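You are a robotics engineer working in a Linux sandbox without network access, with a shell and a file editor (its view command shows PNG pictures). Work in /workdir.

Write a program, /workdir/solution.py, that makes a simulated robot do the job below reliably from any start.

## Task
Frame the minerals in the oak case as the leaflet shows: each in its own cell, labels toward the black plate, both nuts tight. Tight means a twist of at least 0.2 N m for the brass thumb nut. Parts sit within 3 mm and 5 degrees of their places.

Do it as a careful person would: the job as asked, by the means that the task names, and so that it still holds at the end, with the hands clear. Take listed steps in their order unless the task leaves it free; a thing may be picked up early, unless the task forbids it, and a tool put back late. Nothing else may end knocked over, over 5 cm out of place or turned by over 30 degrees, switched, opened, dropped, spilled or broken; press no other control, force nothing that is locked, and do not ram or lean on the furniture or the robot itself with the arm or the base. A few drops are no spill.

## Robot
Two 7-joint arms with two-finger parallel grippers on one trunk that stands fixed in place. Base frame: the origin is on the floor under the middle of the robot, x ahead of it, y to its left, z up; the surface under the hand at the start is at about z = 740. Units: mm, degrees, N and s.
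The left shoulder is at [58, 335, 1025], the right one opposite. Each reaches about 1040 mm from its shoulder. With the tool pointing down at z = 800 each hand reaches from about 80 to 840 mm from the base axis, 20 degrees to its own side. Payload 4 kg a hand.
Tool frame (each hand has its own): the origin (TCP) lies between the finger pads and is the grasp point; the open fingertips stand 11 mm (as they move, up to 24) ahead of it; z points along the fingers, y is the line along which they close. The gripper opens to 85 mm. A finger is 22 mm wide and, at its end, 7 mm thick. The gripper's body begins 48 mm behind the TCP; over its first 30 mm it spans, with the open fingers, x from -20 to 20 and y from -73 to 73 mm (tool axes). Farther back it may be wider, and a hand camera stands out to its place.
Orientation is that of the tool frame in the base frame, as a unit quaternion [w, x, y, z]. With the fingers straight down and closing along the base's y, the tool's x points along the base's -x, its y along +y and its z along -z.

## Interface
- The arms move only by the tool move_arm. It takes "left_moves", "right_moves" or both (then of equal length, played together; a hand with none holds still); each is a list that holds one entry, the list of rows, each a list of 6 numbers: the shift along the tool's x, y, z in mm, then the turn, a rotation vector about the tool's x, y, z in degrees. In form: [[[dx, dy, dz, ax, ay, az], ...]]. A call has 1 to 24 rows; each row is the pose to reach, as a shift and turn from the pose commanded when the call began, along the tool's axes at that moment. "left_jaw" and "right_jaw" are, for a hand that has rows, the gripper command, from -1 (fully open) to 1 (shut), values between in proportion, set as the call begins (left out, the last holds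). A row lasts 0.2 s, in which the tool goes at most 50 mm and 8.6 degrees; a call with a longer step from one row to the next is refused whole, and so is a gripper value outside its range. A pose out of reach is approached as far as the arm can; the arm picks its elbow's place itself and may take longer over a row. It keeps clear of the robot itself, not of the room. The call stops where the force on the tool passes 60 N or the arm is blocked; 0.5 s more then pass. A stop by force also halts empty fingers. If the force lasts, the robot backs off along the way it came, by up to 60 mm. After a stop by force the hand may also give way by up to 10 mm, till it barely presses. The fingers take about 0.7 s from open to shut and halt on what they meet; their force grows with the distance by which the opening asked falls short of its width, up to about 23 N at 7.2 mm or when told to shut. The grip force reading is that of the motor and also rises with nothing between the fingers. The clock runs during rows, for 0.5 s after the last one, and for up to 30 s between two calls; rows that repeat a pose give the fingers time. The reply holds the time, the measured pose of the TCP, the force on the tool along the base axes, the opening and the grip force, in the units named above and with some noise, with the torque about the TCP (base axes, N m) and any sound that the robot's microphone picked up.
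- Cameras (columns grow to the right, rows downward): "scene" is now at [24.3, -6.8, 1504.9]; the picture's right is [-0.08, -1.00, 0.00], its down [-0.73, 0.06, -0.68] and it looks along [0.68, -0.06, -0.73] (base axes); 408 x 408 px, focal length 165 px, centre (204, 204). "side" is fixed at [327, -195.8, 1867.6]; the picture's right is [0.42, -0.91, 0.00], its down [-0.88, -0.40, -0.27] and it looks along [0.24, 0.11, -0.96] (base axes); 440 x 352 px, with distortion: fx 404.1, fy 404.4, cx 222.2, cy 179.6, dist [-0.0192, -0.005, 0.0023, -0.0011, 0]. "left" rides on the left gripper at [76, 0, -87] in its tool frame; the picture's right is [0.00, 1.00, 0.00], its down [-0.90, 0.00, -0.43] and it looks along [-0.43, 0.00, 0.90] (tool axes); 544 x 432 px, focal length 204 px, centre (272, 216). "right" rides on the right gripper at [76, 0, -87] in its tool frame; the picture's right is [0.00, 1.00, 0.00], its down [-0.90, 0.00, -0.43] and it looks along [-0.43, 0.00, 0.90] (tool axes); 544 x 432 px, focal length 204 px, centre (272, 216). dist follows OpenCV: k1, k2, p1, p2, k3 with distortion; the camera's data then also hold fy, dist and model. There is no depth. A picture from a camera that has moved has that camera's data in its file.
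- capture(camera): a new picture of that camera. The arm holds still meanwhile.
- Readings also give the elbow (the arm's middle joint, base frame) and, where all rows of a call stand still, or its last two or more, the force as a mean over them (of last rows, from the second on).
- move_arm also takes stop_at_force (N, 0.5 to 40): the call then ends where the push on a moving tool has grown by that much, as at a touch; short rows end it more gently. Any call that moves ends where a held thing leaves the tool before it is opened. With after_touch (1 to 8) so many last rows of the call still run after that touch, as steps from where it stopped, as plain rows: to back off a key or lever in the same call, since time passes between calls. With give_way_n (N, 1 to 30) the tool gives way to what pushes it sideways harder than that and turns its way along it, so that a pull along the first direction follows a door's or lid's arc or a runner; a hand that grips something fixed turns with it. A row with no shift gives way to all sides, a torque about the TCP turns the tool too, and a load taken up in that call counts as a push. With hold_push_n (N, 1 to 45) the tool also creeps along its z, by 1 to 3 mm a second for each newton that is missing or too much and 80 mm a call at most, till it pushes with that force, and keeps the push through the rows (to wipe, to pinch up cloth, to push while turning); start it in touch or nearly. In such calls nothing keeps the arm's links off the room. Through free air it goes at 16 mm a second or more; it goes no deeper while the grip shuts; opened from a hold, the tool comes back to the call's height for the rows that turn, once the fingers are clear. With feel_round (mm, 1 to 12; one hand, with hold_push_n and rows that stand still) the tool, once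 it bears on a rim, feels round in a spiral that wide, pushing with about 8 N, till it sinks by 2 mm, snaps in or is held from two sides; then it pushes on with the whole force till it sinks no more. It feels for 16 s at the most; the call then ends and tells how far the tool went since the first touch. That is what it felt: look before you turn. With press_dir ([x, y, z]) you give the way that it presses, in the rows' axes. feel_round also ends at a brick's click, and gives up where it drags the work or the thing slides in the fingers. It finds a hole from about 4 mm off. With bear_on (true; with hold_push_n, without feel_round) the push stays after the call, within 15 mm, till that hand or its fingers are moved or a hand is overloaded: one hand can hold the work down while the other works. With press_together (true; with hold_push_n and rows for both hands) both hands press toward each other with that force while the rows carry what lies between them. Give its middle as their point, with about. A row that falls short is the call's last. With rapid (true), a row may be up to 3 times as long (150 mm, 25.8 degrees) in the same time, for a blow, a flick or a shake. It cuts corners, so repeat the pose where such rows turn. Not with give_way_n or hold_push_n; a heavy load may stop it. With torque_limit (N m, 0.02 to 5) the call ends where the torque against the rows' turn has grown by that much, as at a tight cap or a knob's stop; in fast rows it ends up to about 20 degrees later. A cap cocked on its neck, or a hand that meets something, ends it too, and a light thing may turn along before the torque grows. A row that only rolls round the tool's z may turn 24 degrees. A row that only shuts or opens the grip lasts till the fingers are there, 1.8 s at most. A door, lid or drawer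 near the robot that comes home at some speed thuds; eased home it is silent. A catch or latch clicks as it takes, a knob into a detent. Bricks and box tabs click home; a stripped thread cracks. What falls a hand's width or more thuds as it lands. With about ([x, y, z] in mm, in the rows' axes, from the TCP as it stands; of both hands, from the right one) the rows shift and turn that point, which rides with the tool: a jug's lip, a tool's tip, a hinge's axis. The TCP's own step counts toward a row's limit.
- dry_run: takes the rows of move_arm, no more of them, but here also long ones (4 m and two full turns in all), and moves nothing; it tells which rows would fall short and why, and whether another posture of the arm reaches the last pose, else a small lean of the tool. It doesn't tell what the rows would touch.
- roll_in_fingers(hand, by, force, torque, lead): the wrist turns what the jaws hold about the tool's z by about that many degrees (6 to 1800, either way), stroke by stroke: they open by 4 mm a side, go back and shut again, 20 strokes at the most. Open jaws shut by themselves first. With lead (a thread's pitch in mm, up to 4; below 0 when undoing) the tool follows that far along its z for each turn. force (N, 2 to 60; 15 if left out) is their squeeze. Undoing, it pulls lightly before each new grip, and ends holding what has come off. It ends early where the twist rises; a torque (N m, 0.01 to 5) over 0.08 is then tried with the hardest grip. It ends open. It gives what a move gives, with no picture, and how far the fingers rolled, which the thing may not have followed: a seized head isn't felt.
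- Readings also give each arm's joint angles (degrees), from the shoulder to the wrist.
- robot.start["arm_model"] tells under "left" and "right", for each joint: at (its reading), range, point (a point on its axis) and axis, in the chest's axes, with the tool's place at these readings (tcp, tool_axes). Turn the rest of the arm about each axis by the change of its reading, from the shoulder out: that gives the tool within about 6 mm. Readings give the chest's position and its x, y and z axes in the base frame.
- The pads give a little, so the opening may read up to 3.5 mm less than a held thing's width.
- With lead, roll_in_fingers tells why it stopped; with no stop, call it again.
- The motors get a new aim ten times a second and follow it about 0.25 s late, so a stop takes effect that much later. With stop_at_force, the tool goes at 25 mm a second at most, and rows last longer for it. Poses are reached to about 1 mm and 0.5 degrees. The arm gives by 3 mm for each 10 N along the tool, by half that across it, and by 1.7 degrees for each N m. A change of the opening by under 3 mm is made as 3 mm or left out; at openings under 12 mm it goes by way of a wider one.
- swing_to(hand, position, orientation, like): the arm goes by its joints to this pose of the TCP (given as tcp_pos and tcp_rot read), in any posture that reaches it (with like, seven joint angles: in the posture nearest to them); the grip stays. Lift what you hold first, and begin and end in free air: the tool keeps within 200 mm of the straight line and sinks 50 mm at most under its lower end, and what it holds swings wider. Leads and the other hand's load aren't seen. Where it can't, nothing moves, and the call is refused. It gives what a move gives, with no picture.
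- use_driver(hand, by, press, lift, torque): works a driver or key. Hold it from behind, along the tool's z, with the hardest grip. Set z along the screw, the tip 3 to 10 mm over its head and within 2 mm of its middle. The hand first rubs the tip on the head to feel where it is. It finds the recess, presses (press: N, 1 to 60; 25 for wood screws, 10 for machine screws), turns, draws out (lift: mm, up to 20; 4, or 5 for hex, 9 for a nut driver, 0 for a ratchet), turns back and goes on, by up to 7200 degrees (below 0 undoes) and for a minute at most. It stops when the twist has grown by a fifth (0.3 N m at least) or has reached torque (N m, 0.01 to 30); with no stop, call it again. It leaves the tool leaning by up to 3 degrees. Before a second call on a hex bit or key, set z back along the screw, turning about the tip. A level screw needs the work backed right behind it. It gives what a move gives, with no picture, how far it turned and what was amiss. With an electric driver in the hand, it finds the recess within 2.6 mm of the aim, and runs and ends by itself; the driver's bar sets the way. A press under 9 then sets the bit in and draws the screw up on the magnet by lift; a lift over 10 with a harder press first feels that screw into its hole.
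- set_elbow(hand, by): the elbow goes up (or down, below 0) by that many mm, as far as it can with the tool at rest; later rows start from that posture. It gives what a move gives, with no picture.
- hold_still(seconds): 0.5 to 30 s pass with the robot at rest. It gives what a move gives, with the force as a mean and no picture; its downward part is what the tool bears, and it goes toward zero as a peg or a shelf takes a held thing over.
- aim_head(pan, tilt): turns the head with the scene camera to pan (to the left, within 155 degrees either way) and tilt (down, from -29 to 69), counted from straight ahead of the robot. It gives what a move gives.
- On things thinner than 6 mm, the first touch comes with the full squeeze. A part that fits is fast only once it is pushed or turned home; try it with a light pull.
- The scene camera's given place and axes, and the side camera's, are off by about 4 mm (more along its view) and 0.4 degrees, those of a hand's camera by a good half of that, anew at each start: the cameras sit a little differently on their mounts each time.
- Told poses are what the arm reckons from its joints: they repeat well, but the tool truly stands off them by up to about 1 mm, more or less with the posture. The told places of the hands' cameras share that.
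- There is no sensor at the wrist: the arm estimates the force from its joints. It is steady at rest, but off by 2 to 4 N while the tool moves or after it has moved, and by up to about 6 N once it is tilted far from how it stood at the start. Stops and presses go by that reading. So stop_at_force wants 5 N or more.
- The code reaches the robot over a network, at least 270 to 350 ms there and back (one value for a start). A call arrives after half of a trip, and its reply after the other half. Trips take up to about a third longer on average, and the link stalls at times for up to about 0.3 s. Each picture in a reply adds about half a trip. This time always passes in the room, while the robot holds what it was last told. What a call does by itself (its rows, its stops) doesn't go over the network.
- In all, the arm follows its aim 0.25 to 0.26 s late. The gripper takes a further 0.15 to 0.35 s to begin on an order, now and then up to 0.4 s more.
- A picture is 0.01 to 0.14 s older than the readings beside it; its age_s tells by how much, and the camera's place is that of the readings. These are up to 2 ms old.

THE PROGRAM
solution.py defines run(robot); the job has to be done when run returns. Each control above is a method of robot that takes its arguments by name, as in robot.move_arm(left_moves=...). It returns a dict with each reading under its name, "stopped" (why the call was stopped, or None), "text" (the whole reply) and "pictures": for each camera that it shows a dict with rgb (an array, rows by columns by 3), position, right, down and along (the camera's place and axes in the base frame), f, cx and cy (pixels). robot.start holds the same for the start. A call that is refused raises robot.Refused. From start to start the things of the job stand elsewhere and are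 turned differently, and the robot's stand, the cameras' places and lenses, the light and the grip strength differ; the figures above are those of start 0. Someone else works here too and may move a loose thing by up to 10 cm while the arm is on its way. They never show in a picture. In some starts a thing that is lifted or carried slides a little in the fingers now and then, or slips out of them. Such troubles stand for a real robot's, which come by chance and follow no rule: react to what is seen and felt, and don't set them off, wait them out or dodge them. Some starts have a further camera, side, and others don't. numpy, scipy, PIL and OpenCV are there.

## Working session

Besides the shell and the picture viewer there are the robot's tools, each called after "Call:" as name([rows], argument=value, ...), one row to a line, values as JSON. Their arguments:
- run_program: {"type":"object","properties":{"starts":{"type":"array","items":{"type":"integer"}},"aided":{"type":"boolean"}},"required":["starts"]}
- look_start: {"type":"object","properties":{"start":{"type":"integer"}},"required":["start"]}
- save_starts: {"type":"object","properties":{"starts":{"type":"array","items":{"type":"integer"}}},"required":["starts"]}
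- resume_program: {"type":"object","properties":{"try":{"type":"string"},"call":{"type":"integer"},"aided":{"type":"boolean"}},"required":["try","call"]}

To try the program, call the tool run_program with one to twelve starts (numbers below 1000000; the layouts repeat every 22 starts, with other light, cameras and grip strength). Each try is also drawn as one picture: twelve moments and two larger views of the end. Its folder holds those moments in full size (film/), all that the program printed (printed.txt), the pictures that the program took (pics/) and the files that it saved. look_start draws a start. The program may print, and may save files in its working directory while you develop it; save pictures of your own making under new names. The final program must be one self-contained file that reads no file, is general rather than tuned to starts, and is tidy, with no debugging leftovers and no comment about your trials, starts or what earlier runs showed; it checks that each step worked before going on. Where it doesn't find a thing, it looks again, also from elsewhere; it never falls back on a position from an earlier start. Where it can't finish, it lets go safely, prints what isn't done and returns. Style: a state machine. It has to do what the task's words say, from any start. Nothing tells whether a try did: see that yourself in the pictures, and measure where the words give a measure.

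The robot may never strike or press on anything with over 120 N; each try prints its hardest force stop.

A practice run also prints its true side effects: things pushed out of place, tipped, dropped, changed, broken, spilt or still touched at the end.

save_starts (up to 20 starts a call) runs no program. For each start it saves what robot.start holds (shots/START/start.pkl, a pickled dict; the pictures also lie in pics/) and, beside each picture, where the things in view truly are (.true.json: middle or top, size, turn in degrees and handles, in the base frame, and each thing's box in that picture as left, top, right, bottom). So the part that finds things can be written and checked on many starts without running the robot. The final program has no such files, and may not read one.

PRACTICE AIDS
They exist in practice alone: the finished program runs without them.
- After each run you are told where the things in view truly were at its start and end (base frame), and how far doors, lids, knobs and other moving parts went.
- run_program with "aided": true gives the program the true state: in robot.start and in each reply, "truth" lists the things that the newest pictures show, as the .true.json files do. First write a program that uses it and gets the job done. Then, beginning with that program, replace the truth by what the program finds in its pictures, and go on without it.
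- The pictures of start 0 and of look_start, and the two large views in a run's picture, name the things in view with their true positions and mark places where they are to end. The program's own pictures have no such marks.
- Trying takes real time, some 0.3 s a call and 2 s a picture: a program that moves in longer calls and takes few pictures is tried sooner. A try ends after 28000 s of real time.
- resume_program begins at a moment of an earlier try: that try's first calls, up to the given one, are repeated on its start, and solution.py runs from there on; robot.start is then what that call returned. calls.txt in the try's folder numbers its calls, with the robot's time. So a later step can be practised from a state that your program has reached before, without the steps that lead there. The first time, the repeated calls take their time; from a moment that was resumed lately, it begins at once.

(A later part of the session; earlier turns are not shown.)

```bash
cd /workdir && cat src/c_parts.py src/d_arm.py
```

```text
# ----------------------------------------------------------------------------
# The kit. The case's frame lies in the middle of its underside, x away from the
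# black plate and y to the left; each part's frame lies in its underside too.
# ----------------------------------------------------------------------------

OUTER, INNER = np.array([74.0, 148.0]), np.array([60.0, 122.0])
FLOOR, RIM, STUD_TOP, STUD_Y = 6.0, 46.0, 71.0, 136.0
SLOT_YS = (-62.0, 0.0, 62.0)
DIVIDER_HEIGHT, LONG_HALF, SHORT_HALF = 22.0, 125.25, 63.25
TILE_HALF, TILE_HEIGHT, STONE_X, STONE_TOP = 27.5, 8.0, 4.0, 37.0
FRONT_HEIGHT = 14.0
NUT_RADIUS, NUT_HEIGHT, PITCH = 13.0, 15.0, 1.0

# In the leaflet's order, with each stone's brightness, redness and blueness (logarithms of ratios).
STONES = {"amethyst": (0.25, 0.38, 0.53), "pyrite": (0.0, 0.18, -0.72),
          "malachite": (-0.33, -0.68, -0.34), "rose quartz": (0.55, 0.27, 0.02),
          "jasper": (-0.12, 0.79, -0.15), "lapis": (-0.08, -0.28, 0.55),
          "calcite": (0.63, 0.03, -0.06), "obsidian": (-0.54, 0.04, -0.01)}
CELLS = [(x, y) for x in (31.0, -31.0) for y in (93.0, 31.0, -31.0, -93.0)]

OAK, WHITE, DARK, ANY = (1, 0, -0.5), (0.2, 0.3, 0.5), (-0.4, -0.4, -0.2), (0, 0, 0)


def add_walls(shape, height):
    (x, y), (inner_x, inner_y) = OUTER, INNER + 0.8
    for low, high in (((inner_x, -y), (x, y)), ((-x, -y), (-inner_x, y)),
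                      ((-x, inner_y), (x, y)), ((-x, -y), (x, -inner_y))):
        shape.box((*low, 0), (*high, height - 0.1))


def case_shape():
    shape = Shape()
    shape.rectangle(-OUTER, OUTER, RIM, OAK)
    x, y = INNER
    ends = [-y, *(slot + side for slot in SLOT_YS for side in (-2.5, 2.5)), y]
    for sign in (1, -1):
        for a, b in zip(ends[::2], ends[1::2]):
            shape.line((sign * x, a, RIM), (sign * x, b, RIM), Z, -sign * X, OAK)
        for side in (1, -1):
            shape.line((side * 2.5, sign * y, RIM), (side * x, sign * y, RIM), Z, -sign * Y, OAK)
            shape.line((side * 2.5, sign * y, RIM), (side * 2.5, sign * (y + 4), RIM), Z, -side * X, OAK)
            for slot in SLOT_YS:
                edge = slot + side * 2.5
                shape.line((sign * x, edge, RIM), (sign * (x + 4), edge, RIM), Z, -side * Y, OAK)
        shape.box((-3, sign * STUD_Y - 3, RIM), (3, sign * STUD_Y + 3, STUD_TOP))
    add_walls(shape, RIM)
    return shape


def divider_shape(half, notches=()):
    """A divider along y, known by its white top."""
    shape = Shape()
    shape.beyond = Shape()
    for end, side in itertools.product((1, -1), (1, -1)):
        a, b = ((2 * side, end * (half + more), DIVIDER_HEIGHT) for more in (4, 26))
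        shape.beyond.line(a, b, Z, side * X, WHITE)
    ends = [-half, *(notch + side for notch in notches for side in (-3.75, 3.75)), half]
    for a, b in zip(ends[::2], ends[1::2]):
        shape.rectangle((-2, a), (2, b), DIVIDER_HEIGHT, WHITE)
        shape.add([(x, y, DIVIDER_HEIGHT) for x in (-0.3, 0.3) for y in (a, b)], Z, [-Y, Y] * 2, WHITE)
    shape.box((-2, -half, 0), (2, half, DIVIDER_HEIGHT - 0.1))
    return shape


def tile_shape(outline=True):
    """A specimen's tile; in a dark cell only its label shows."""
    shape = Shape()
    corner = np.array([TILE_HALF, TILE_HALF])
    if outline:
        shape.rectangle(-corner, corner, TILE_HEIGHT, DARK, outline=True, trim=3)
        shape.rectangle(-corner, corner, 0, DARK, face=-Z, outline=True, trim=3)
    shape.rectangle((-25.45, -24.15), (-14.15, 24.15), TILE_HEIGHT, WHITE)
    shape.box((STONE_X - 15, -13, TILE_HEIGHT), (STONE_X + 15, 13, STONE_TOP))
    shape.box((*-corner, 0), (*corner, TILE_HEIGHT - 0.1))
    return shape


def front_shape():
    shape = Shape()
    shape.rectangle(-OUTER, OUTER, FRONT_HEIGHT, OAK)
    shape.rectangle(-INNER, INNER, FRONT_HEIGHT, OAK, hole=True)
    for sign in (1, -1):
        shape.circle((0, sign * STUD_Y, FRONT_HEIGHT), 3.7, OAK, hole=True, count=12)
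    add_walls(shape, FRONT_HEIGHT)
    return shape


def nut_shape():
    shape = Shape()
    shape.circle((0, 0, NUT_HEIGHT), 3, (0.5, 0.5, 0), hole=True)
    shape.circle((0, 0, NUT_HEIGHT), NUT_RADIUS, ANY, count=48)
    for x, y in ((12, 5), (9, 9), (5, 12)):
        shape.box((-x, -y, 4), (x, y, NUT_HEIGHT - 0.1))
    return shape


CASE, FRONT, NUT = case_shape(), front_shape(), nut_shape()
TILE, LABEL = tile_shape(), tile_shape(outline=False)
LONG_DIVIDER, SHORT_DIVIDER = divider_shape(LONG_HALF, SLOT_YS), divider_shape(SHORT_HALF)
FEET = {shape: [((-10.5, y - 7, 0), (10.5, y + 7, 8)) for y in (-half, half)]
        for shape, half in ((LONG_DIVIDER, 90), (SHORT_DIVIDER, 40))}


# ----------------------------------------------------------------------------
# The arms
# ----------------------------------------------------------------------------

DOWN = pose(rx=180)          # fingers down, the camera on the far side
FULLY_OPEN = 85.0
MOST_ROWS = 24


class Chain:
    """An arm's joints, after the model that the robot tells."""

    def __init__(self, model, chest):
        self.at, self.limits = np.array(model["at"]), np.array(model["range"])
        self.points = apply(chest, model["point"])
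        self.axes = np.array(model["axis"]) @ chest[:3, :3].T
        self.axes /= norm(self.axes, axis=1, keepdims=True)
        self.tool = chest @ frame(model["tool_axes"], model["tcp"])
        self.shoulder, elbow, wrist = self.points[1::2]
        self.wrist = apply(inv(self.tool), wrist)
        self.length = norm(elbow - self.shoulder) + norm(wrist - elbow)

    def slack(self, tool):
        """How much farther the arm could stretch than this pose needs."""
        return self.length - norm(apply(tool, self.wrist) - self.shoulder)

    def within_reach(self, tool, slack=15.0):
        """The pose, drawn in toward the shoulder if it is too far out."""
        inward = (self.shoulder - apply(tool, self.wrist)) * (1, 1, 0)
        return pose(*inward / norm(inward) * 1.1 * max(0.0, slack - self.slack(tool))) @ tool

    def forward(self, joints):
        T, points, axes = np.eye(4), [], []
        for point, axis, turn in zip(self.points, self.axes, joints - self.at):
            points.append(apply(T, point))
            axes.append(T[:3, :3] @ axis)
            T = T @ about(point, axis * turn)
        return T @ self.tool, np.array(points), np.array(axes)

    def posture(self, tool, near=None):
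        """The joint angles that reach a pose with the elbow on top, or None."""
        ahead = apply(tool, self.wrist) - self.shoulder
        bearing = self.axes[0, 2] * np.degrees(np.arctan2(ahead[1], ahead[0]))
        joints = np.array([bearing, 45, 0, 70, 0, 60, 0] if near is None else near)
        free = [0, 1, 3, 4, 5, 6]
        for _ in range(40):
            T, points, axes = self.forward(joints)
            miss = np.r_[tool[:3, 3] - T[:3, 3], 5 * six(tool @ inv(T))[3:]]
            if norm(miss) < 0.5:
                room = np.minimum(joints - self.limits[:, 0], self.limits[:, 1] - joints)
                return joints if room.min() > 4 and room[6] > 15 else None
            slopes = np.c_[np.radians(np.cross(axes, T[:3, 3] - points)), 5 * axes][free].T
            step = np.linalg.solve(slopes.T @ slopes + 0.02 * np.eye(6), slopes.T @ miss)
            joints[free] += step * min(1, 20 / np.abs(step).max())
            joints[3] = max(joints[3], 3)
        return None

    def can_go(self, start, end):
        """Whether the joints can follow the straight way between two poses."""
        joints, way = None, six(inv(start) @ end)
        for share in np.linspace(0, 1, 9):
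            joints = self.posture(start @ pose(*share * way), joints)
            if joints is None or abs(joints[5]) < 15:
                return False
        return True


class Arm:
    """One arm with its gripper and camera."""

    def __init__(self, robot, side):
        self.robot, self.side, self.sign = robot, side, 1 if side == "left" else -1
        start = robot.start
        self.chain = Chain(start["arm_model"][side], frame(start["chest axes"], start["chest position"]))
        self.read(start)
        self.told_mount = inv(self.tool) @ camera_pose(start["pictures"][side])
        self.mount = self.told_mount
        self.board = None        # the board's height as this arm finds it, once it is calibrated

    def read(self, reply):
        w, x, y, z = reply[self.side + "_tcp_rot"]
        self.tool = pose(*reply[self.side + "_tcp_pos"], *Rotation.from_quat([x, y, z, w]).as_rotvec(degrees=True))
        self.opening = reply[self.side + "_gripper_width"]
        self.stopped = reply["stopped"]

    def play(self, rows, opening=None, **options):
        if opening is not None:
            options[self.side + "_jaw"] = float(np.clip(1 - 2 * opening / FULLY_OPEN, -1, 1))
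        options[self.side + "_moves"] = [np.asarray(rows, float).tolist()]
        self.read(self.robot.move_arm(**options))

    def move(self, target, step=30.0, rest=0, **options):
        """Goes straight to a pose in rows of at most step mm, and rests there for some rows."""
        way = six(inv(self.tool) @ target)
        count = int(np.ceil(max(norm(way[:3]) / step, norm(way[3:]) / min(8.0, step / 3), 1)))
        calls = int(np.ceil(count / (MOST_ROWS - rest)))
        count, done = int(np.ceil(count / calls)), np.eye(4)
        for call in range(calls):
            poses = [pose(*way * (call + min(1, (i + 1) / count)) / calls) for i in range(count + rest)]
            self.play([six(inv(done) @ T) for T in poses], **options)
            done = poses[-1]
            if self.stopped:
                return

    def settle(self, target, marks, tolerance):
        """Comes down on a pose anew, with a shake against the joints' friction, till the marks stand over their places."""
        up = target[:3, :3].T @ Z
        lift, shake = np.r_[3 * up, 0, 0, 0], np.r_[0, 0, 0, 1.2 * up]
        for attempt in range(6):
            way = six(inv(self.tool) @ target) * (0.6 if attempt else 1.0)
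            self.play([way + lift + shake] * 2 + [way + lift] * 2 + [way] * 4)
            if norm((apply(self.tool, marks) - apply(target, marks))[:, :2], axis=1).max() < tolerance:
                return

    def jaws(self, opening):
        self.play(np.zeros((5, 6)), opening)

    def swing(self, target):
        """Goes to a pose through free air by the joints, and ends with the elbow on top."""
        x, y, z, w = Rotation.from_matrix(target[:3, :3]).as_quat()
        joints = self.chain.posture(target)
        like = {} if joints is None else {"like": joints.tolist()}
        self.read(self.robot.swing_to(hand=self.side, position=target[:3, 3].tolist(), orientation=[w, x, y, z], **like))

    def go(self, target):
        """Goes to a pose through free air, straight if the joints can follow."""
        if self.chain.can_go(self.tool, target):
            self.move(target, rest=2)
        else:
            self.swing(target)

    def roll(self, by, torque):
        """Turns a nut with the fingers. Returns how far they went, and whether the twist rose to the torque."""
        reply = self.robot.roll_in_fingers(hand=self.side, by=by, force=15, torque=torque, lead=float(np.sign(by)) * PITCH)
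        self.read(reply)
        return abs(reply["fingers rolled"]), "twist" in (self.stopped or "")

    def look(self):
        picture = self.robot.capture(camera=self.side)["pictures"][self.side]
        self.tool = camera_pose(picture) @ inv(self.told_mount)
        return View(picture, self.tool, self.mount, self.opening)


def camera_pose(picture):
    return frame([picture["right"], picture["down"], picture["along"]], picture["position"])
```

```bash
cd /workdir && cat src/e_find.py src/f_plan.py
```

```text
# ----------------------------------------------------------------------------
# Searching the bench
# ----------------------------------------------------------------------------

BENCH = ((300.0, -800.0), (1000.0, 700.0))
CELL = 2.0


def edge_map(views, z, tint, area):
    """The edges at height z seen from above: per cell a direction, of length up to 1, toward the brighter side."""
    (x0, y0), (x1, y1) = area
    grid = np.stack(np.meshgrid(np.arange(x0, x1, CELL), np.arange(y0, y1, CELL), z), -1)[:, :, 0]
    total, weights = 0, 0
    for view in views:
        level = (view.colours(view.project(grid)) @ np.float32(tint))
        slope = np.dstack([cv2.Sobel(level, -1, 1, 0), cv2.Sobel(level, -1, 0, 1)]) / 8
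        coarse = grid[::4, ::4]
        seen = view.sees(coarse.reshape(-1, 3)).reshape(coarse.shape[:2])
        weight = seen * (300 / norm(coarse - view.camera[:3, 3], axis=2)) ** 3
        weight = cv2.resize(weight.astype(np.float32), level.shape[::-1])[..., None]
        total = total + weight * slope / np.hypot(norm(slope, axis=2, keepdims=True), 3)
        weights = weights + weight
    return total / (weights + 0.05)


def guesses(views, shape, board, period, count, area=BENCH):
    """The level poses at which the shape's upper edges suit the views best."""
    rows = shape.rows[(shape.rows[:, 5] > 0) & shape.rows[:, 9:12].any(1)]
    points, tint = rows[:, :3], rows[0, 9:12]
    bright = -rows[:, 6:9] * np.sign(rows[:, 9:12] @ tint)[:, None] / len(rows)
    edges = edge_map(views, board + points[0, 2], tint, area)
    radius = norm(points[:, :2], axis=1).max()
    half = int(radius / CELL) + 2
    yaws = np.linspace(0, period, int(np.radians(period) * radius / 3) + 1, endpoint=False)
    best, best_yaw = np.zeros((2, *edges.shape[:2]), np.float32)
    for yaw in yaws:
        kernel = np.zeros((2 * half + 1, 2 * half + 1, 2), np.float32)
        cells = np.rint(apply(pose(rz=yaw), points) / CELL).astype(int) + half
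        np.add.at(kernel, (cells[:, 1], cells[:, 0]), apply(pose(rz=yaw), bright)[:, :2])
        score = sum(cv2.filter2D(edges[..., k], -1, kernel[..., k], borderType=cv2.BORDER_CONSTANT) for k in (0, 1))
        best_yaw[score > best] = yaw
        best = np.maximum(best, score)
    poses = []
    for _ in range(count):
        row, column = np.unravel_index(best.argmax(), best.shape)
        poses.append((best[row, column], pose(*(area[0] + CELL * np.array([column, row])), board, rz=best_yaw[row, column])))
        cv2.circle(best, (int(column), int(row)), int(max(radius / 3, 20) / CELL), 0, -1)
    return poses


def agreement(views, shape, T):
    matches = [Match(view, shape, T, 1.5) for view in views]
    return sum((np.abs(m.misses(T)) < 0.7).sum() for m in matches) / max(1, sum(m.expected for m in matches))


def covers(T, shape, other):
    """Whether the other pose lies within the ground plan of a shape at T."""
    point, boxes = apply(inv(T), other[:3, 3])[:2], np.asarray(shape.boxes)[..., :2]
    return ((point > boxes.min((0, 1)) - 8) & (point < boxes.max((0, 1)) + 8)).all()


def search(views, shape, height, period, count, taken=(), area=BENCH):
    """Up to count poses of a level shape at this height, away from the things that are taken for something else."""
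    ranked = []
    for score, T in guesses(views, shape, height, period, count + 16, area):
        T, share = fit(views, shape, T, (3, 3, 0, 0, 0, 3 * (period > 1)), (3, 1.5))
        if share > 0.6 and not (shape.beyond and agreement(views, shape.beyond, T) > 0.3):
            ranked.append((share + score / 2, T))
    found = []
    for _, T in sorted(ranked, key=lambda entry: -entry[0]):
        if not any(covers(*thing, T) for thing in [*taken, *((U, shape) for U in found)]):
            found.append(T)
    return found[:count]


def samples(view, T, points, blockers=()):
    """The colours at those points of the frame T that the view shows."""
    points = apply(T, points)
    pixels = np.rint(view.project(points[view.sees(points, blockers)])).astype(int)
    return view.rgb[pixels[:, 1], pixels[:, 0]]


def plate_faces_away(views, case):
    """Whether the wall on the case's -x side is bare where the black plate should be."""
    ratios = []
    for view in views:
        sight = apply(inv(case), view.camera[:3, 3]) + OUTER[0] * X
        middle, sides = (samples(view, case, [(-OUTER[0], y, z) for y in ys for z in (16, 22, 28)])
                         for ys in (range(-35, 36, 5), [*range(-120, -55, 5), *range(60, 121, 5)]))
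        if -sight[0] > 0.12 * norm(sight) and min(len(middle), len(sides)) > 20:
            ratios.append(np.median(middle.sum(1)) / np.median(sides.sum(1)))
    return bool(ratios) and min(ratios) > 0.92


def stone_colour(views, tile):
    """A stone's brightness, redness and blueness against the grey of its tile."""
    stone = [(STONE_X + x, y, z) for x in (-6, 0, 6) for y in (-6, 0, 6) for z in (12, 18, 24)]
    slab = [(x, y, TILE_HEIGHT) for x in range(-7, 24, 6) for y in range(-22, 23, 11) if x == 23 or abs(y) == 22]
    ratios = []
    for view in views:
        colours, greys = samples(view, tile, stone), samples(view, tile, slab, [(tile, TILE.boxes[:1])])
        if len(colours) > 20 and len(greys) > 4:
            usable = colours[colours.max(1) < 250]
            ratios.append(np.log((np.median(usable if len(usable) > 4 else colours, 0) + 8) / (np.median(greys, 0) + 8)))
    red, green, blue = np.median(ratios, 0) if ratios else np.full(3, 9.0)
    return np.array([(red + green + blue) / 3, red - green, blue - green])


def name_stones(views, tiles, names):
    """Tells which of the tiles bears which of the named stones."""
    colours = np.array([stone_colour(views, tile) for tile in tiles]).reshape(-1, 1, 3)
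    unlike = norm((colours - [STONES[name] for name in names]) * (0.4, 1, 1), axis=2)
    return {names[j]: tiles[i] for i, j in zip(*linear_sum_assignment(unlike ** 2)) if unlike[i, j] < 0.6}


# ----------------------------------------------------------------------------
# Choosing a hand and a grip
# ----------------------------------------------------------------------------

CARRY_HEIGHT = STUD_TOP + 12          # of a carried part's underside above the board
LEAST_SLACK = 7.0

# hand: the tool's pose in the part's frame. tilt: how far a standing part is tipped as the fingers shut on it.
Grip = namedtuple("Grip", "cost hand tilt")
# width: between the pads. opening: on the way to the part. turns: those that leave the part the same.
# guides: the heights above its place at which it meets something narrow. marks: the points that meet it,
# and aim: how near their places they must be. sinks: how far past a guide it has to get.
# play: how far it may shift and turn in the fingers.
Kind = namedtuple("Kind", "shape width opening turns guides marks aim sinks play grips")
Plan = namedtuple("Plan", "cost arm grip start place")


def grip(x, y, depth, turn, pitch, width, tilt=0.0, cost=0.0):
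    """Fingertips at x, y and no lower than depth, leaning away from the camera by pitch."""
    depth += 11 * np.sin(np.radians(abs(pitch)))
    hand = pose(x, y, depth, rz=turn) @ pose(ry=-pitch) @ DOWN @ pose(z=-fingertip(width))
    return Grip(cost + abs(pitch) / 10 + abs(tilt) / 2, hand, about(8 * Z, tilt * Y))


def divider_grips(offsets, pitches):
    return [grip(0, y, 3.5, 90, pitch, 4, tilt, cost=abs(y) / 20)
            for y, pitch, tilt in itertools.product(offsets, pitches, (0, 4, -4, 7, -7))]


LONG = Kind(LONG_DIVIDER, 4.0, 18.0, (0, 180), (RIM - FLOOR,),
            [(0, -LONG_HALF, 0), (0, LONG_HALF, 0)], 0.5, 2.3, (0.7, 0.5, 0.5, 5, 0.3, 0.5),
            divider_grips((0, -12, 12), range(15, 46, 5)))
SHORT = Kind(SHORT_DIVIDER, 4.0, 18.0, (0, 180), (RIM - FLOOR,),
             [(0, -SHORT_HALF, 0), (0, SHORT_HALF, 0)], 0.4, 2.3, (0.7, 0.1, 0, 5, 0.3, 0.5),
             divider_grips((-17,), range(25, 51, 5)))
SPECIMEN = Kind(TILE, 23.0, 38.0, (0,), (RIM - FLOOR, DIVIDER_HEIGHT),
                [(-TILE_HALF, -TILE_HALF, 0), (TILE_HALF, TILE_HALF, 0)], 0.6, 5.0, (1.5, 1.5, 0.4, 1, 1, 5),
                [grip(STONE_X, 0, TILE_HEIGHT + 2.5, turn, pitch, 22, cost=turn / 90)
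                 for turn in (0, 180) for pitch in range(-30, 41, 5)])
GLAZED = Kind(FRONT, 14.0, 30.0, (0, 180), (STUD_TOP - RIM,),
              [(0, -STUD_Y, 0), (0, STUD_Y, 0)], 0.55, 2.3, (1, 1, 1, 3, 2, 0.5),
              [grip(x, 0, 5, 90, pitch, 14) for x in (-67, 67) for pitch in range(20, 41, 5)])
THUMB_NUT = Kind(NUT, 26.0, 44.0, range(0, 360, 45), (STUD_TOP - RIM - FRONT_HEIGHT,),
                 [(0, 0, 0)], 0.3, 2.5, (1, 1, 0, 0, 0, 0),
                 [grip(0, 0, 4.5, 0, pitch, 26) for pitch in range(0, 41, 10)])


@functools.cache
def hand_points(opening):
    """Points all over the gripper, its camera and the wrist, in the tool frame."""
    boxes = [*gripper_boxes(opening), ((38, -25, -120), (95, 25, -78)), ((-45, -45, -220), (45, 45, -140))]
    points = []
    for low, high in boxes:
        grid = np.stack(np.meshgrid(*(np.linspace(a, b, int((b - a) / 6) + 2) for a, b in zip(low, high))), -1)
        points.append(grid[((grid == low) | (grid == high)).any(-1)])
    return np.concatenate(points)


def is_clear(points, board, obstacles, margin=1.5):
    """Whether these points stay above the board and out of the obstacles."""
    points = points[points[:, 2] < board + CARRY_HEIGHT]
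    if (points[:, 2] < board + margin).any():
        return False
    for T, boxes in obstacles:
        local, boxes = apply(inv(T), points)[:, None], np.asarray(boxes)
        if ((local > boxes[:, 0] - margin) & (local < boxes[:, 1] + margin)).all(2).any():
            return False
    return True


def best_plan(arms, kind, grips, start, place, board, obstacles):
    """The easiest way to take a part from the start to the place, or None."""
    starts, places = ([T @ pose(rz=turn) for turn in kind.turns] for T in (start, place))
    options = []
    for arm, choice in itertools.product(arms, grips):
        slack = arm.chain.slack
        for start in starts:
            pick = start @ choice.tilt @ choice.hand
            room = min(slack(pick), slack(raised(pick, 40)))
            if room < LEAST_SLACK or slack(pick) < slack(start @ choice.hand) - 1e-6:
                continue
            for place in places:
                put, high = place @ choice.hand, at_height(place, board + CARRY_HEIGHT) @ choice.hand
                least = min(room, slack(put), slack(high))
                turning = abs(wrap(yaw_of(put) - yaw_of(pick))) / 400 + abs(yaw_of(put)) / 2000
                if least > LEAST_SLACK:
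                    cost = choice.cost + max(0.0, 40 - least) / 12 - least / 1000 + turning
                    options.append(Plan(cost, arm, choice, start, place))
    for plan in sorted(options, key=lambda option: option.cost):
        pick, put = plan.start @ plan.grip.tilt @ plan.grip.hand, plan.place @ plan.grip.hand
        if (is_clear(apply(pick, hand_points(kind.opening)), board, obstacles)
                and is_clear(apply(put, hand_points(kind.width + 5)), board, obstacles)
                and all(plan.arm.chain.posture(tool) is not None for tool in (pick, put))):
            return plan
    return None


def free_spots(area, board, obstacles):
    """Points of the area (a convex outline) with room for a specimen or a nut."""
    room = np.array([(x, y, 5) for x in range(-40, 41, 4) for y in range(-40, 41, 4)])
    solids = [(T, [(np.min(boxes, (0, 1)), np.max(boxes, (0, 1)))]) for T, boxes in obstacles]
    (x0, y0), (x1, y1) = area.min(0), area.max(0)
    return [(x, y) for x in np.arange(x0, x1, 15.0) for y in np.arange(y0, y1, 15.0)
            if cv2.pointPolygonTest(area, (float(x), float(y)), False) >= 0
            and is_clear(room + (x, y, board), board, solids)]
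```

```bash
cd /workdir && sed -n 1,420p src/g_job.py
```

```text
# ----------------------------------------------------------------------------
# The job: each state is a method that returns the next state
# ----------------------------------------------------------------------------

BOARD = 749.0                # the work board's top, till the cameras have measured it
LOOKOUTS = ((470, 110, 1020, 30), (470, 400, 1020, 30), (600, 260, 980, 25), (380, 0, 1000, 35))
LOOKOUT_SHIFTS = ((0, 0, 0), (-40, 50, -30), (40, -50, -40), (-60, -30, 20))
TRAVEL = 125.0               # how far above its grip a hand swings about
MOST_TRIES, MOST_AIMS, MOST_MISSES = 8, 5, 1
TRIALS = [(0, 0), *((1.3, turn) for turn in (90, 270, 0, 180, 45, 225, 135, 315)), *((2.8, turn) for turn in range(0, 360, 45))]
SEATING_TWIST, TIGHT_TWIST, FIRM_TWIST = 0.1, 0.22, 0.3
LEAST_RUN = 3 * 360          # a nut that binds sooner is not down yet
SIDEWAYS = ((7, 0, 0, 0, 0, 0), (0, 7, 0, 0, 0, 0))


class Stuck(Exception):
    """The job can't go on."""


class Slipped(Exception):
    """The part has left the fingers."""


class Part:
    def __init__(self, name, kind, goal):
        self.name, self.kind = name, kind
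        self.goal = goal         # its place in the case's frame
        self.pose = None         # where it lies while it is loose
        self.done, self.tries = False, 0


def parts_in_order():
    return [Part("long divider", LONG, pose(z=FLOOR)),
            *(Part("short divider", SHORT, pose(y=y, z=FLOOR, rz=90)) for y in SLOT_YS),
            *(Part(name, SPECIMEN, pose(*cell, FLOOR)) for name, cell in zip(STONES, CELLS)),
            Part("glazed front", GLAZED, pose(z=RIM)),
            *(Part("thumb nut", THUMB_NUT, pose(y=y, z=RIM + FRONT_HEIGHT)) for y in (STUD_Y, -STUD_Y))]


class Job:
    def __init__(self, robot):
        self.robot = robot
        self.arms = [Arm(robot, "right"), Arm(robot, "left")]
        self.parts = parts_in_order()
        self.board, self.case = BOARD, None
        self.surveys, self.misses = 0, 0
        self.views = []          # of the last survey, each with the arm that took it
        self.feet = []           # the stands that the dividers came in
        self.area = None         # the part of the board that is known to bear things
        self.part = self.plan = self.arm = None
        self.seat = None         # where the part in hand goes, in the case's frame
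        self.aside = False       # whether it is only set down for the other hand
        self.held = None         # its pose in the tool frame
        self.aims = 0

    def run(self):
        state = self.survey
        while state:
            try:
                state = state()
            except Slipped:
                state = self.recover
            except (Stuck, self.robot.Refused) as trouble:
                print("Stopped:", trouble)
                state = self.report if state == self.withdraw else self.withdraw

    # ---- Finding things ----

    def survey(self):
        """Looks over the bench with the empty hands and finds the case."""
        shift = pose(*LOOKOUT_SHIFTS[self.surveys % len(LOOKOUT_SHIFTS)])
        self.surveys += 1
        self.views = []
        for arm in self.arms:
            if self.held is None or arm is not self.plan.arm:
                self.use(arm)
                for x, y, z, pitch in LOOKOUTS:
                    arm.swing(shift @ pose(x, arm.sign * y, z, ry=-pitch) @ DOWN)
                    self.views.append((arm, arm.look()))
        if not self.search_case([view for _, view in self.views]):
            return self.look_again("the case")
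        if self.held is not None:
            return self.carry
        return self.find_parts if all(arm.board for arm in self.arms) else self.calibrate

    def calibrate(self):
        """Measures how each hand's camera sits, on the case's rim."""
        seen = []
        for arm in self.arms[::-1]:
            self.use(arm)
            views = []
            for yaw, lean in ((0, 0), (80, 0), (80, 25), (0, 30), (-80, 25), (-80, 0)):
                arm.swing(self.over_case(arm, yaw, lean))
                views.append(arm.look())
            case, mount, share = calibrate(views, arm.told_mount, CASE, self.case)
            if share < 0.7:
                return self.look_again("the case's rim")
            self.case, arm.mount, arm.board = case, mount, case[2, 3]
            seen += views
        self.board = np.mean([arm.board for arm in self.arms])
        for arm, view in self.views:
            view.camera = view.tool @ arm.mount
        if plate_faces_away(seen + [view for _, view in self.views], self.case):
            self.case = self.case @ pose(rz=180)
        return self.find_parts

    def find_parts(self):
        """Finds the parts that still lie loose."""
        views, taken = [view for _, view in self.views], [(self.case, CASE)]
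        for kind, period in ((GLAZED, 180), (LONG, 180), (SHORT, 180), (SPECIMEN, 360), (THUMB_NUT, 1)):
            parts = [part for part in self.parts if part.kind is kind and not part.done]
            if not parts:
                continue
            poses = search(views, kind.shape, self.board, period, len(parts), taken)
            taken += [(T, kind.shape) for T in poses]
            if kind is SPECIMEN:
                named = name_stones(views, poses, [part.name for part in parts])
                poses = [named.get(part.name) for part in parts]
            else:
                poses.sort(key=lambda T: (inv(self.case) @ T)[int(kind is SHORT), 3])
            for part, T in itertools.zip_longest(parts, poses):
                part.pose = T
        if self.area is None:
            self.area = cv2.convexHull(np.float32([T[:2, 3] for T, _ in taken]))[:, 0]
            self.feet = [(T, FEET[shape]) for T, shape in taken if shape in FEET]
        return self.choose

    def look_again(self, what):
        self.misses += 1
        if self.misses > MOST_MISSES:
            raise Stuck(f"can't find {what}")
        return self.survey

    # ---- Taking a part ----

    def choose(self):
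        """Picks the next part, and the hand and grip for it."""
        part = self.part = next((part for part in self.parts if not part.done), None)
        if part is None:
            return self.withdraw
        if part.pose is None:
            return self.look_again("the " + part.name)
        part.tries += 1
        if part.tries > MOST_TRIES:
            raise Stuck(f"the {part.name} won't go in")
        self.case = at_height(self.case, self.board)
        obstacles = self.obstacles()
        plan = self.plan_to_case(part.pose, obstacles)
        self.aside = plan is None
        self.plan = plan or self.plan_to_other_hand(obstacles)
        self.seat = inv(self.case) @ self.plan.place
        self.use(self.plan.arm)
        self.case = at_height(self.case, self.arm.board)
        return self.approach

    def approach(self):
        """Looks at the part from above, and again from just over it."""
        arm, part, kind = self.arm, self.part, self.part.kind
        turn = inv(part.pose) @ self.plan.start
        others = self.obstacles()
        arm.swing(arm.chain.within_reach(raised(self.pick(), TRAVEL)))
        arm.jaws(kind.opening)
        yaw = 3 * (kind is not THUMB_NUT)
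        part.pose, share = best_fit([arm.look()], kind.shape, at_height(part.pose, arm.board), (3, 3, 0, 0, 0, yaw), SIDEWAYS, others)
        if share < 0.6:
            return self.survey
        self.plan = self.plan._replace(start=part.pose @ turn)
        arm.move(arm.chain.within_reach(raised(self.pick(), 40), LEAST_SLACK / 2), rest=2)
        part.pose, share = fit([arm.look()], kind.shape, part.pose, (1, 1, 0, 0, 0, yaw / 4), (3, 1.5), others)
        if share < 0.5:
            self.rise()
            return self.survey
        self.plan = self.plan._replace(start=part.pose @ turn)
        return self.grasp

    def grasp(self):
        """Goes down on the part and shuts the fingers."""
        arm, kind, pick = self.arm, self.part.kind, self.pick()
        arm.move(pick, step=8, rest=1, stop_at_force=10)
        if arm.tool[2, 3] - pick[2, 3] < 3:
            arm.jaws(0)
            if abs(arm.opening - kind.width) < 0.5 + kind.width / 3:
                missed = (inv(arm.tool) @ pick)[:3, 3]
                self.held = pose(missed[0], 0, missed[2]) @ inv(self.plan.grip.hand)
                return self.lift
            arm.jaws(kind.opening)
        self.rise()
        return self.choose

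    def lift(self):
        """Lifts the part clear. A dark tile is measured first, while the bare board is behind it."""
        self.aims = 0
        if self.part.kind is SPECIMEN and not self.aside:
            self.see_part((4, 2, 1.5))
        self.shift(raised(self.arm.tool, 25), step=5)
        return self.carry

    def carry(self):
        """Takes the part to where the camera sees its place past it."""
        self.use(self.plan.arm)
        arm, reach = self.arm, self.arm.chain.within_reach
        if (arm.tool @ self.held)[2, 3] < self.board + CARRY_HEIGHT:
            self.shift(reach(self.holding_at(CARRY_HEIGHT), LEAST_SLACK / 2), step=15)
        height = max(self.part.kind.guides[0] + 45, CARRY_HEIGHT - self.seat[2, 3])
        target = reach(self.over_seat(height), LEAST_SLACK)
        if not arm.chain.can_go(arm.tool, target):
            self.shift(reach(raised(arm.tool, 50)))
            arm.swing(reach(raised(target, 50)))
            self.check_grip()
        self.shift(target, step=25, rest=2)
        return self.set_aside if self.aside else self.align

    def recover(self):
        """After a slip: looks down on the spot from several sides and finds how the part lies."""
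        print(f"The {self.part.name} slipped out of the fingers.")
        spot, self.held = (self.arm.tool @ self.held)[:2, 3], None
        self.rise()
        self.arm.jaws(FULLY_OPEN)
        views = self.look_round(spot)
        self.part.done = True
        return self.choose

    # ---- Putting a part in ----

    def align(self):
        """Measures the case and the part in the fingers, and sets the one just over the other."""
        kind = self.part.kind
        if not self.see_both():
            return self.look_again("the case")
        target = self.over_seat(kind.guides[0] + 5)
        self.shift(target, step=15, rest=2)
        if gap(self.arm.tool, target)[0] > 5:
            return self.draw_out
        if kind is GLAZED:
            self.see_part()
        else:
            self.see_both(close=True)
        return self.set_in if kind is SPECIMEN else self.start_nut if kind is THUMB_NUT else self.insert

    def insert(self):
        """Works a divider into its slots, or the front over the studs, and lowers it onto its seat."""
        kind = self.part.kind
        self.arm.settle(self.over_seat(kind.guides[0] + 2), apply(self.held, kind.marks), kind.aim)
        return self.release if self.work_in(kind.guides[0]) and self.lower() else self.draw_out

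    def set_in(self):
        """Feels a specimen past the rim and the dividers, down to the floor of its cell."""
        if all(self.feel_past(guide, 5) for guide in SPECIMEN.guides):
            self.shift(self.over_seat(-1.5), step=3, stop_at_force=6)
            if self.heights().mean() < 6:
                return self.release
        return self.draw_out

    def start_nut(self):
        """Feels the nut onto the tip of its stud."""
        return self.tighten if self.feel_past(THUMB_NUT.guides[0], len(TRIALS)) else self.draw_out

    def tighten(self):
        """Runs the nut down till the twist rises, then tightens it."""
        arm, turned = self.arm, 0.0
        self.held = None
        for _ in range(6):
            rolled, seated = arm.roll(1800, SEATING_TWIST)
            turned += rolled
            if arm.stopped:
                break
        if not (seated and turned > LEAST_RUN and any(arm.roll(90, TIGHT_TWIST)[1] for _ in range(3))):
            raise Stuck("a thumb nut won't tighten")
        arm.roll(45, FIRM_TWIST)
        return self.verify

    def draw_out(self):
        """Lifts a part that didn't go in. One that may have tipped unseen is set down to be taken afresh."""
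        kind = self.part.kind
        if kind is SPECIMEN or kind is THUMB_NUT:
            self.shift(self.holding_at(CARRY_HEIGHT), step=5)
            self.aside, self.seat = True, inv(self.case) @ self.part.pose
            return self.carry
        self.shift(self.over_seat(self.heights().max()), step=3)
        self.shift(self.over_seat(kind.guides[0] + 10), step=4)
        self.aims += 1
        if self.aims >= MOST_AIMS:
            raise Stuck(f"the {self.part.name} won't go in")
        return self.carry

    def set_aside(self):
        """Sets the part down on the board."""
        self.shift(self.over_seat(18), step=15)
        self.shift(self.holding_at(-2), step=3, stop_at_force=6)
        return self.release

    def release(self):
        self.held = None
        self.arm.jaws(self.arm.opening + 8)
        if not self.aside:
            return self.verify
        self.rise()
        self.part.pose = self.case @ self.seat
        return self.choose

    def verify(self):
        """Checks from above that the part sits in its place, and takes hold of it again if it doesn't."""
        arm, part, kind, left_at = self.arm, self.part, self.part.kind, self.arm.tool
        self.rise()
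        for shift in (0, -30):
            arm.move(pose(shift) @ arm.tool, rest=2)
            if self.sits_right(arm.look()):
                part.done, self.misses = True, 0
                return self.choose
        part.tries += 1
        if kind is THUMB_NUT or part.tries > MOST_TRIES:
            raise Stuck(f"the {part.name} doesn't sit right")
        if kind is SPECIMEN:
            self.aside, self.seat = True, inv(self.case) @ part.pose
        self.plan = self.plan._replace(start=left_at @ inv(self.plan.grip.tilt @ self.plan.grip.hand))
        arm.move(raised(left_at, 50))
        return self.grasp

    # ---- Ending ----

    def withdraw(self):
        """Puts back what a hand still holds, and takes both hands away."""
        if self.held is not None:
            self.aside, self.seat = True, inv(self.case) @ self.plan.start
            with contextlib.suppress(Slipped):
                self.carry()
                self.set_aside()
            self.release()
        if self.arm:
            self.rise()
        self.use(None)
        return self.report

    def report(self):
        left = [part.name for part in self.parts if not part.done]
        print("Not done: " + ", ".join(left) if left else "The case is filled and closed, and both nuts are tight.")

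    # ---- Planning ----

    def obstacles(self):
        """Everything but the part in hand."""
        poses = [(self.case @ part.goal if part.done else part.pose, part.kind.shape.boxes)
                 for part in self.parts if part is not self.part]
        return [(self.case, CASE.boxes), *self.feet, *(entry for entry in poses if entry[0] is not None)]

    def plan_to_case(self, start, obstacles):
        kind = self.part.kind
        grips = kind.grips[:1] if kind is THUMB_NUT else kind.grips
        return best_plan(self.arms, kind, grips, start, self.case @ self.part.goal, self.board, obstacles)

    def plan_to_other_hand(self, obstacles):
        """The best way to a free spot from which the part can be taken to the case."""
        kind, options = self.part.kind, []
        if kind is SPECIMEN or kind is THUMB_NUT:
            for x, y in free_spots(self.area, self.board, obstacles):
                spot = pose(x, y, self.board, rz=yaw_of(self.case))
                second = self.plan_to_case(spot, obstacles)
                first = second and best_plan(self.arms, kind, kind.grips, self.part.pose, spot, self.board, obstacles)
                if first:
                    options.append(first._replace(cost=first.cost + second.cost))
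        if not options:
            raise Stuck(f"no hand can bring the {self.part.name} to its place")
        return min(options, key=lambda plan: plan.cost)

    def pick(self):
        return self.plan.start @ self.plan.grip.tilt @ self.plan.grip.hand

    def over_case(self, arm, yaw, lean):
        """A pose that looks down on the case, leaning toward the shoulder as much more as the arm needs."""
        axis = np.cross(self.case[:3, 3] - arm.chain.shoulder, Z)
        upright = pose(*self.case[:3, 3], rz=wrap(yaw_of(self.case), 180) + yaw) @ pose(-45, 0, RIM + 115) @ DOWN
        for more in range(0, 45, 3):
            tool = about(apply(self.case, RIM * Z), axis / norm(axis) * (lean + more)) @ upright
            if arm.chain.slack(tool) > 20 and arm.chain.posture(tool) is not None:
                break
        return tool

    def over_seat(self, height):
        """The tool's pose that holds the part so high over its seat."""
        return raised(self.case @ self.seat, height) @ inv(self.held)

    def holding_at(self, height):
        """The tool's pose straight up from here that holds the part so high over the board."""
        return raised(self.arm.tool, self.board + height - (self.arm.tool @ self.held)[2, 3])

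    def heights(self):
        """How high the held part's marks stand over their seats."""
        return apply(inv(self.case @ self.seat) @ self.arm.tool @ self.held, self.part.kind.marks)[:, 2]

    # ---- Moving ----

    def use(self, arm):
        """Takes the other hand out of this one's way."""
        for other in self.arms:
            rest = pose(350, other.sign * 380, 1030) @ DOWN
            if other is not arm and gap(other.tool, rest)[0] > 10:
                other.swing(rest)
        self.arm = arm

    def rise(self):
        """Goes straight up to where the hand may swing."""
        arm = self.arm
        lack = self.board + TRAVEL + 35 - arm.tool[2, 3]
        if lack > 60:
            arm.move(raised(arm.tool, 30), step=8)
            lack -= 30
        if lack > 0:
            arm.move(arm.chain.within_reach(raised(arm.tool, lack)), rest=2)

    def shift(self, target, **options):
        """Moves the held part and checks that it is still there."""
        self.arm.move(target, **options)
        self.check_grip()

    def check_grip(self):
        if self.arm.opening < self.part.kind.width / 2:
            raise Slipped

    def feel_past(self, guide, trials):
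        """Tries the part on a guide, farther and farther round the aim, till it sinks past it."""
```

```bash
cd /workdir && sed -n 420,540p src/g_job.py; cat build.py devlog.py
```

```text
        """Tries the part on a guide, farther and farther round the aim, till it sinks past it."""
        kind = self.part.kind
        for radius, turn in TRIALS[:trials]:
            offset = pose(*apply(pose(rz=turn), radius * X))
            aim = self.case @ offset @ inv(self.case) @ self.over_seat(guide + 4)
            self.arm.settle(aim, apply(self.held, kind.marks), kind.aim)
            self.shift(raised(self.arm.tool, -12), step=1.5, stop_at_force=5)
            if self.heights().mean() < guide - kind.sinks:
                self.seat = offset @ self.seat
                return True
            self.shift(raised(aim, 2), step=3)
        return False

    def lower(self):
        """Lowers the part gently, levelling it while its end still shows. Tells whether it got down to its seat."""
        if self.heights().mean() > 28:
            self.shift(self.over_seat(23), step=3, stop_at_force=6)
            self.see_part()
        for _ in range(3):
            self.shift(self.over_seat(-1.5), step=3, stop_at_force=6)
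            if self.heights().mean() < 2.5:
                return True
            self.wiggle(0.8, 1)
        return False

    def work_in(self, guide):
        """Wiggles the part down past a guide. Where it catches it tips in the fingers, so both ends are watched."""
        for size in (0.8, 1.3):
            self.wiggle(size, self.heights().max() - guide + 3.5)
            self.see_part()
            before = self.heights()
            if before.max() < guide - self.part.kind.sinks:
                return True
            self.shift(raised(self.arm.tool, -3), step=3, stop_at_force=6, rest=1)
            self.see_part()
            if (before - self.heights()).min() > 1.5 and self.heights().max() < guide - 1:
                return True
            if np.ptp(self.heights()) > 12:
                break
        return False

    def wiggle(self, size, depth):
        shares = np.arange(1, 25) / 24
        steps = [pose(*size * np.array([1.5 * np.sin(3 * a), 1.2 * np.sin(2 * a)]), -depth * share, rz=size * 0.5 * np.sin(a))
                 for share, a in zip(shares, 2 * np.pi * shares)]
        self.arm.play([six(self.held @ step @ inv(self.held)) for step in steps])
        self.check_grip()

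    # ---- Measuring ----

    def landmark(self):
        """What shows where the case is, and its height in the case's frame."""
        closed = any(part.done and part.kind is GLAZED for part in self.parts)
        return (FRONT, RIM) if closed else (CASE, 0.0)

    def look_round(self, spot):
        """Views of a spot on the board from several sides."""
        arm, views = self.arm, []
        ahead = spot - arm.chain.shoulder[:2]
        for turn, back in ((-85, 110), (-25, 170), (0, 40), (25, 170), (85, 110)):
            bearing = np.degrees(np.arctan2(ahead[1], ahead[0])) + turn
            arm.go(arm.chain.within_reach(pose(*spot, self.board, rz=bearing) @ pose(-back, 0, 160, ry=-25) @ DOWN))
            views.append(arm.look())
        return views

    def search_case(self, views, area=BENCH):
        """Finds the case anywhere in the area; each view is asked by itself, as the cameras may still be off."""
        shape, height = self.landmark()
        spread = (3, 3, 0, 0, 0, 3)
        (_, T), = guesses(views, shape, self.board + height, 180, 1, area)
        T, _ = fit(views, shape, T, spread)
        if sum(fit([view], shape, T, spread)[1] > 0.7 for view in views) < len(views) / 2:
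            return False
        facing = 0.0 if self.case is None else yaw_of(self.case)
        self.case = pose(*T[:2, 3], self.board, rz=facing + wrap(yaw_of(T) - facing, 180))
        return True

    def refit_case(self, view, blockers, spread=(1.5, 1.5, 0.4, 0, 0, 0.4), reaches=(5, 3, 1.5)):
        shape, height = self.landmark()
        seen, share = fit([view], shape, at_height(self.case, self.arm.board + height), spread, reaches, blockers)
        if share > 0.55:
            self.case = raised(seen, -height)
        return share > 0.55

    def see_part(self, reaches=(8, 5, 3, 1.5)):
        """Measures how the part lies in the fingers."""
        view, kind = self.arm.look(), self.part.kind
        pads = apply(inv(self.held), (fingertip(kind.width) - 6) * Z)
        seen, share = fit([view], kind.shape, view.tool @ self.held, kind.play, reaches, self.obstacles(), pads)
        if share > 0.3:
            self.held = inv(view.tool) @ seen
        return view

    def see_both(self, close=False):
        """Measures the case, and the held part if it shows against it, in one picture. Tells whether the case is there."""
        view = self.arm.look() if self.part.kind is SPECIMEN else self.see_part()
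        blockers = [(view.tool @ self.held, self.part.kind.shape.boxes)]
        if close:
            return self.refit_case(view, blockers, (1, 1, 0.4, 0, 0, 0.3), (3, 1.5))
        return self.refit_case(view, blockers)

    def sits_right(self, view):
        """Whether the view shows the part in its place."""
        kind = self.part.kind
        if kind is not GLAZED:
            self.refit_case(view, [])
        seat = self.case @ self.part.goal
        shape, turn = LABEL if kind is SPECIMEN else kind.shape, kind is not THUMB_NUT
        seen, share = fit([view], shape, seat, (1.5, 1.5, 1, turn, turn, 2 * turn), blockers=self.obstacles())
        return share > 0.55 and np.abs(apply(inv(seat) @ seen, kind.marks) - kind.marks).max() < 3.5


def run(robot):
    Job(robot).run()
"""build.py [final] [stop=N] [from=RUNDIR:CALL]"""
import sys,glob,re,pickle,base64
opt=dict(a.split('=') if '=' in a else (a,1) for a in sys.argv[1:])
s=''.join(open(f).read() for f in sorted(glob.glob('src/*.py')))
if 'final' not in opt:
    states='survey calibrate find_parts choose approach grasp carry recover align insert start_nut tighten set_aside release verify withdraw set_in draw_out lift'.split()
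    states+=[x for x in re.findall(r'return self\.(\w+)$',s,re.M) if x not in states and f'def {x}(self):' in s and x!='report']
    st=None
    if 'from' in opt:
        d,n=opt['from'].split(':'); s0,K=pickle.load(open(d+'/kept.pkl','rb')); st=base64.b64encode(pickle.dumps({**K[int(n)],'start':s0}))
    s+=f'\nSTATES={sorted(set(states))}\nSTOP={opt.get("stop",0)}\nSTATE={st!r}\nDROP={opt.get("drop","{}")}\nSKIP={opt.get("skip","()")}\n'+open('devlog.py').read()
compile(s,'s','exec'); open('solution.py','w').write(s); print(len(s.split('\n')),'lines')


# ---- development logging ----
import pickle, time, traceback, sys, base64
np.set_printoptions(suppress=True, precision=2, linewidth=220)
PICS=[]; _F=open('log.txt','w'); _T0=time.time()
def log(*a): print(*a,file=_F,flush=True)
class Spy:
    def __init__(s, robot, n=0): s.r=robot; s.start=robot.start; s.Refused=robot.Refused; s.n=n; s.last=robot.start
    def __getattr__(s, name):
        f=getattr(s.r,name)
        def g(**kw):
            try: rep=f(**kw)
            except s.Refused as e: log('  REFUSED',name,e,{k:v for k,v in kw.items() if 'moves' not in k}); raise
            s.n+=1; s.last=rep
            if name!='capture':
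                side=kw.get('hand') or ('left' if 'left_moves' in kw else 'right'); fr=sys._getframe(1); who=[]
                while fr and len(who)<3:
                    if fr.f_code.co_name not in('play','move','shift','run','state','traced'): who.append(fr.f_code.co_name)
                    if fr.f_code.co_name=='traced': break
                    fr=fr.f_back
                w,x,y,z=rep[side+'_tcp_rot']; rot=(Rotation.from_quat([x,y,z,w])*Rotation.from_matrix(DOWN[:3,:3])).as_rotvec(degrees=True)
                extra=[l[:110] for l in rep['text'].split('\n') if l.startswith(('sound','fingers rolled')) or l.split(':')[0] not in rep]
                log(f'  #{s.n}','<'.join(who),side[0],rep['time'],np.array(rep[side+'_tcp_pos']),rot.round(1),'F',np.array(rep[side+'_ft_force']),'w',rep[side+'_gripper_width'],rep[side+'_finger_force'],np.array(rep[side+'_joint angles']).round().astype(int),(rep['stopped'] or '').replace('the force on the tool changed by as much as was asked','TOUCH').split('; the commanded')[0][:110],extra or '')
            return rep
        return g
_look=Arm.look
def look(a):
    v=_look(a); v.id=len(PICS)
    PICS.append(dict(tag=JOB.tag,side=a.side,rgb=v.rgb.astype(np.uint8),tool=v.tool,mount=a.mount,w=a.opening,n=a.robot.n,fits=[],truth=a.robot.last.get('truth'),f=v.f))
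    return v
Arm.look=look
NAMES={id(globals()[n]):n for n in('CASE','TILE','LABEL','FRONT','NUT','LONG_DIVIDER','SHORT_DIVIDER')}
_fit=fit
def fit(views,shape,T,spread,reaches=(5,3,1.5),blockers=(),centre=(0,0,0)):
    Q,sh=_fit(views,shape,T,spread,reaches,blockers,centre); who=sys._getframe(1).f_code.co_name
    if who not in('search','<listcomp>','best_fit','search_case'): note(who,views,shape,T,Q,sh,blockers)
    return Q,sh
_best=best_fit
def best_fit(views,shape,T,spread,nudges,blockers=()):
    Q,sh=_best(views,shape,T,spread,nudges,blockers); note('best',views,shape,T,Q,sh,blockers); return Q,sh
def true(g,Q):
    T=[t for t in g['truth'] or [] if JOB.part.name.split()[-1][:4] in t['name'] and JOB.part.name[:4] in t['name']]
    if not T: return ''
    t=min(T,key=lambda t:norm(t['centre']-Q[:3,3])); return f" TRUE tilt {t.get('tilt')} foot {t['foot_top_z'][0]-755:.0f} yaw {wrap(t['yaw']+90-yaw_of(Q),90):.0f}"
def note(who,views,shape,T,Q,sh,blockers):
    v=views[-1]; PICS[v.id]['fits'].append((NAMES[id(shape)],T,Q,sh,list(blockers),who)); more=''
    if JOB.held is not None and shape is JOB.part.kind.shape: more=f'inhand {six(JOB.plan.grip.hand@inv(v.tool)@Q)} seat {six(inv(JOB.case@JOB.seat)@Q)}'+true(PICS[v.id],Q)
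    else: more=f'at {six(Q)[[0,1,2,5]]}'
    log(f'    pic{v.id} {who} {NAMES[id(shape)]} share {sh:.2f} n {Match(v,shape,Q,1.5,blockers).expected} d {six(inv(T)@Q)} {more}')
_cal=calibrate
def calibrate(views,told,shape,T):
    r=_cal(views,told,shape,T); log('    cal',six(r[0]),six(inv(told)@r[1]),round(r[2],2)); return r
def trace(name):
    f=getattr(Job,name)
    def traced(self):
        self.tag=f'{name} {self.part.name if self.part else ""}'; log(f'{self.tag} [{time.time()-_T0:.0f}s]')
        if name=='choose': keep(self)
        r=f(self)
        if name=='choose' and r==self.approach:
            H=self.plan.grip.hand; log(f'  PLAN {self.part.name} {self.arm.side} aside {self.aside} cost {self.plan.cost:.1f} tip {apply(H,(0,0,fingertip(self.part.kind.width)))} pitch {np.degrees(np.arcsin(H[2,0])):.0f} tilt {six(self.plan.grip.tilt)[4]:.0f} yaw pick {yaw_of(self.pick()):.0f} put {yaw_of(self.plan.place@H):.0f} slack {self.arm.chain.slack(self.pick()):.0f} {self.arm.chain.slack(self.plan.place@H):.0f}')
        if name=='find_parts': log('  case',six(self.case)[[0,1,2,5]],*[f'\n    {p.name} {None if p.pose is None else six(p.pose)[[0,1,5]]}' for p in self.parts if not p.done])
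        return r
    traced.__name__=name; setattr(Job,name,traced)
for _n in STATES: trace(_n)
def keep(j):
    st=dict(n=j.robot.n,board=j.board,case=j.case,feet=j.feet,area=j.area,mounts=[(a.told_mount,a.mount,a.chain.__dict__,a.board) for a in j.arms],parts=[(p.pose,p.done) for p in j.parts])
    KEPT[j.robot.n]=st
KEPT={}
_play=Arm.play; RNG=np.random.default_rng()
def play(a,rows,opening=None,**o):
    j=JOB; i=j.parts.index(j.part) if j.part else -1
    if i in DROP and j.held is not None and j.tag.startswith('carry'):
        far=norm((a.tool[:3,:3]@np.asarray(rows[-1][:3]))[:2])>70; f=DROP[i]
        if (f<0)!=far:
            del DROP[i]; k=max(1,min(len(rows)-1,int(abs(f)*(len(rows)-2*far)))); _play(a,rows[:k]); log('  DROP',f)
            _play(a,[six(inv(pose(*rows[k-1]))@pose(*r)) for r in rows[k:k+3]],a.opening+14); _play(a,np.zeros((2,6))); _play(a,np.zeros((5,6)),0); return
    _play(a,rows,opening,**o)
Arm.play=play
def run(robot):
    global JOB
    st=pickle.loads(base64.b64decode(STATE)) if STATE else None
    robot=Spy(robot,st['n'] if st else 0)
    if st:
        now=robot.hold_still(seconds=.5) if 0 else robot.r.hold_still(seconds=.5); robot.n+=1
        robot.start={**st['start'],**{k:v for k,v in now.items() if k not in('pictures','chest axes','chest position')}}
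    JOB=Job(robot); JOB.tag=''
    global DROP
    DROP={i:(RNG.uniform(*f) if isinstance(f,tuple) else f) for i,f in DROP.items()}
    if SKIP:
        fp=JOB.find_parts
        def find():
            r=fp()
            for i in SKIP:
                p=JOB.parts[i]
                if not p.done: p.done=True; p.goal=inv(JOB.case)@(p.pose if p.pose is not None else pose())
            return r
        JOB.find_parts=find
    if st:
        for a,(t,m,c,b) in zip(JOB.arms,st['mounts']): a.told_mount,a.mount,a.board=t,m,b; a.chain.__dict__.update(c)
        JOB.board,JOB.case,JOB.feet,JOB.area=st['board'],st['case'],st['feet'],st['area']
        for p,(P,d) in zip(JOB.parts,st['parts']): p.pose,p.done=P,d
        first=JOB.survey
        def once(): del JOB.survey; return JOB.choose
        JOB.survey=once
    if STOP:
        choose=JOB.choose
        JOB.choose=lambda: JOB.withdraw if sum(p.done for p in JOB.parts)>=STOP else choose()
    try: JOB.run()
    except Exception: log(traceback.format_exc()); print(traceback.format_exc()[-1500:])
    finally:
        for p in PICS: p['rgb']=cv2.imencode('.jpg',p['rgb'],[cv2.IMWRITE_JPEG_QUALITY,97,cv2.IMWRITE_JPEG_SAMPLING_FACTOR,cv2.IMWRITE_JPEG_SAMPLING_FACTOR_444])[1]
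        pickle.dump(PICS,open('log.pkl','wb'))
        s0={k:v for k,v in robot.start.items() if k in('arm_model','chest axes','chest position')}
        s0['pictures']={k:{q:w for q,w in v.items() if q!='rgb'} for k,v in robot.start['pictures'].items()}
        pickle.dump((s0,KEPT),open('kept.pkl','wb'))
        print(f'calls {robot.n}, pictures {len(PICS)}, {time.time()-_T0:.0f} s real, tries',[p.tries for p in JOB.parts],'surveys',JOB.surveys)
```

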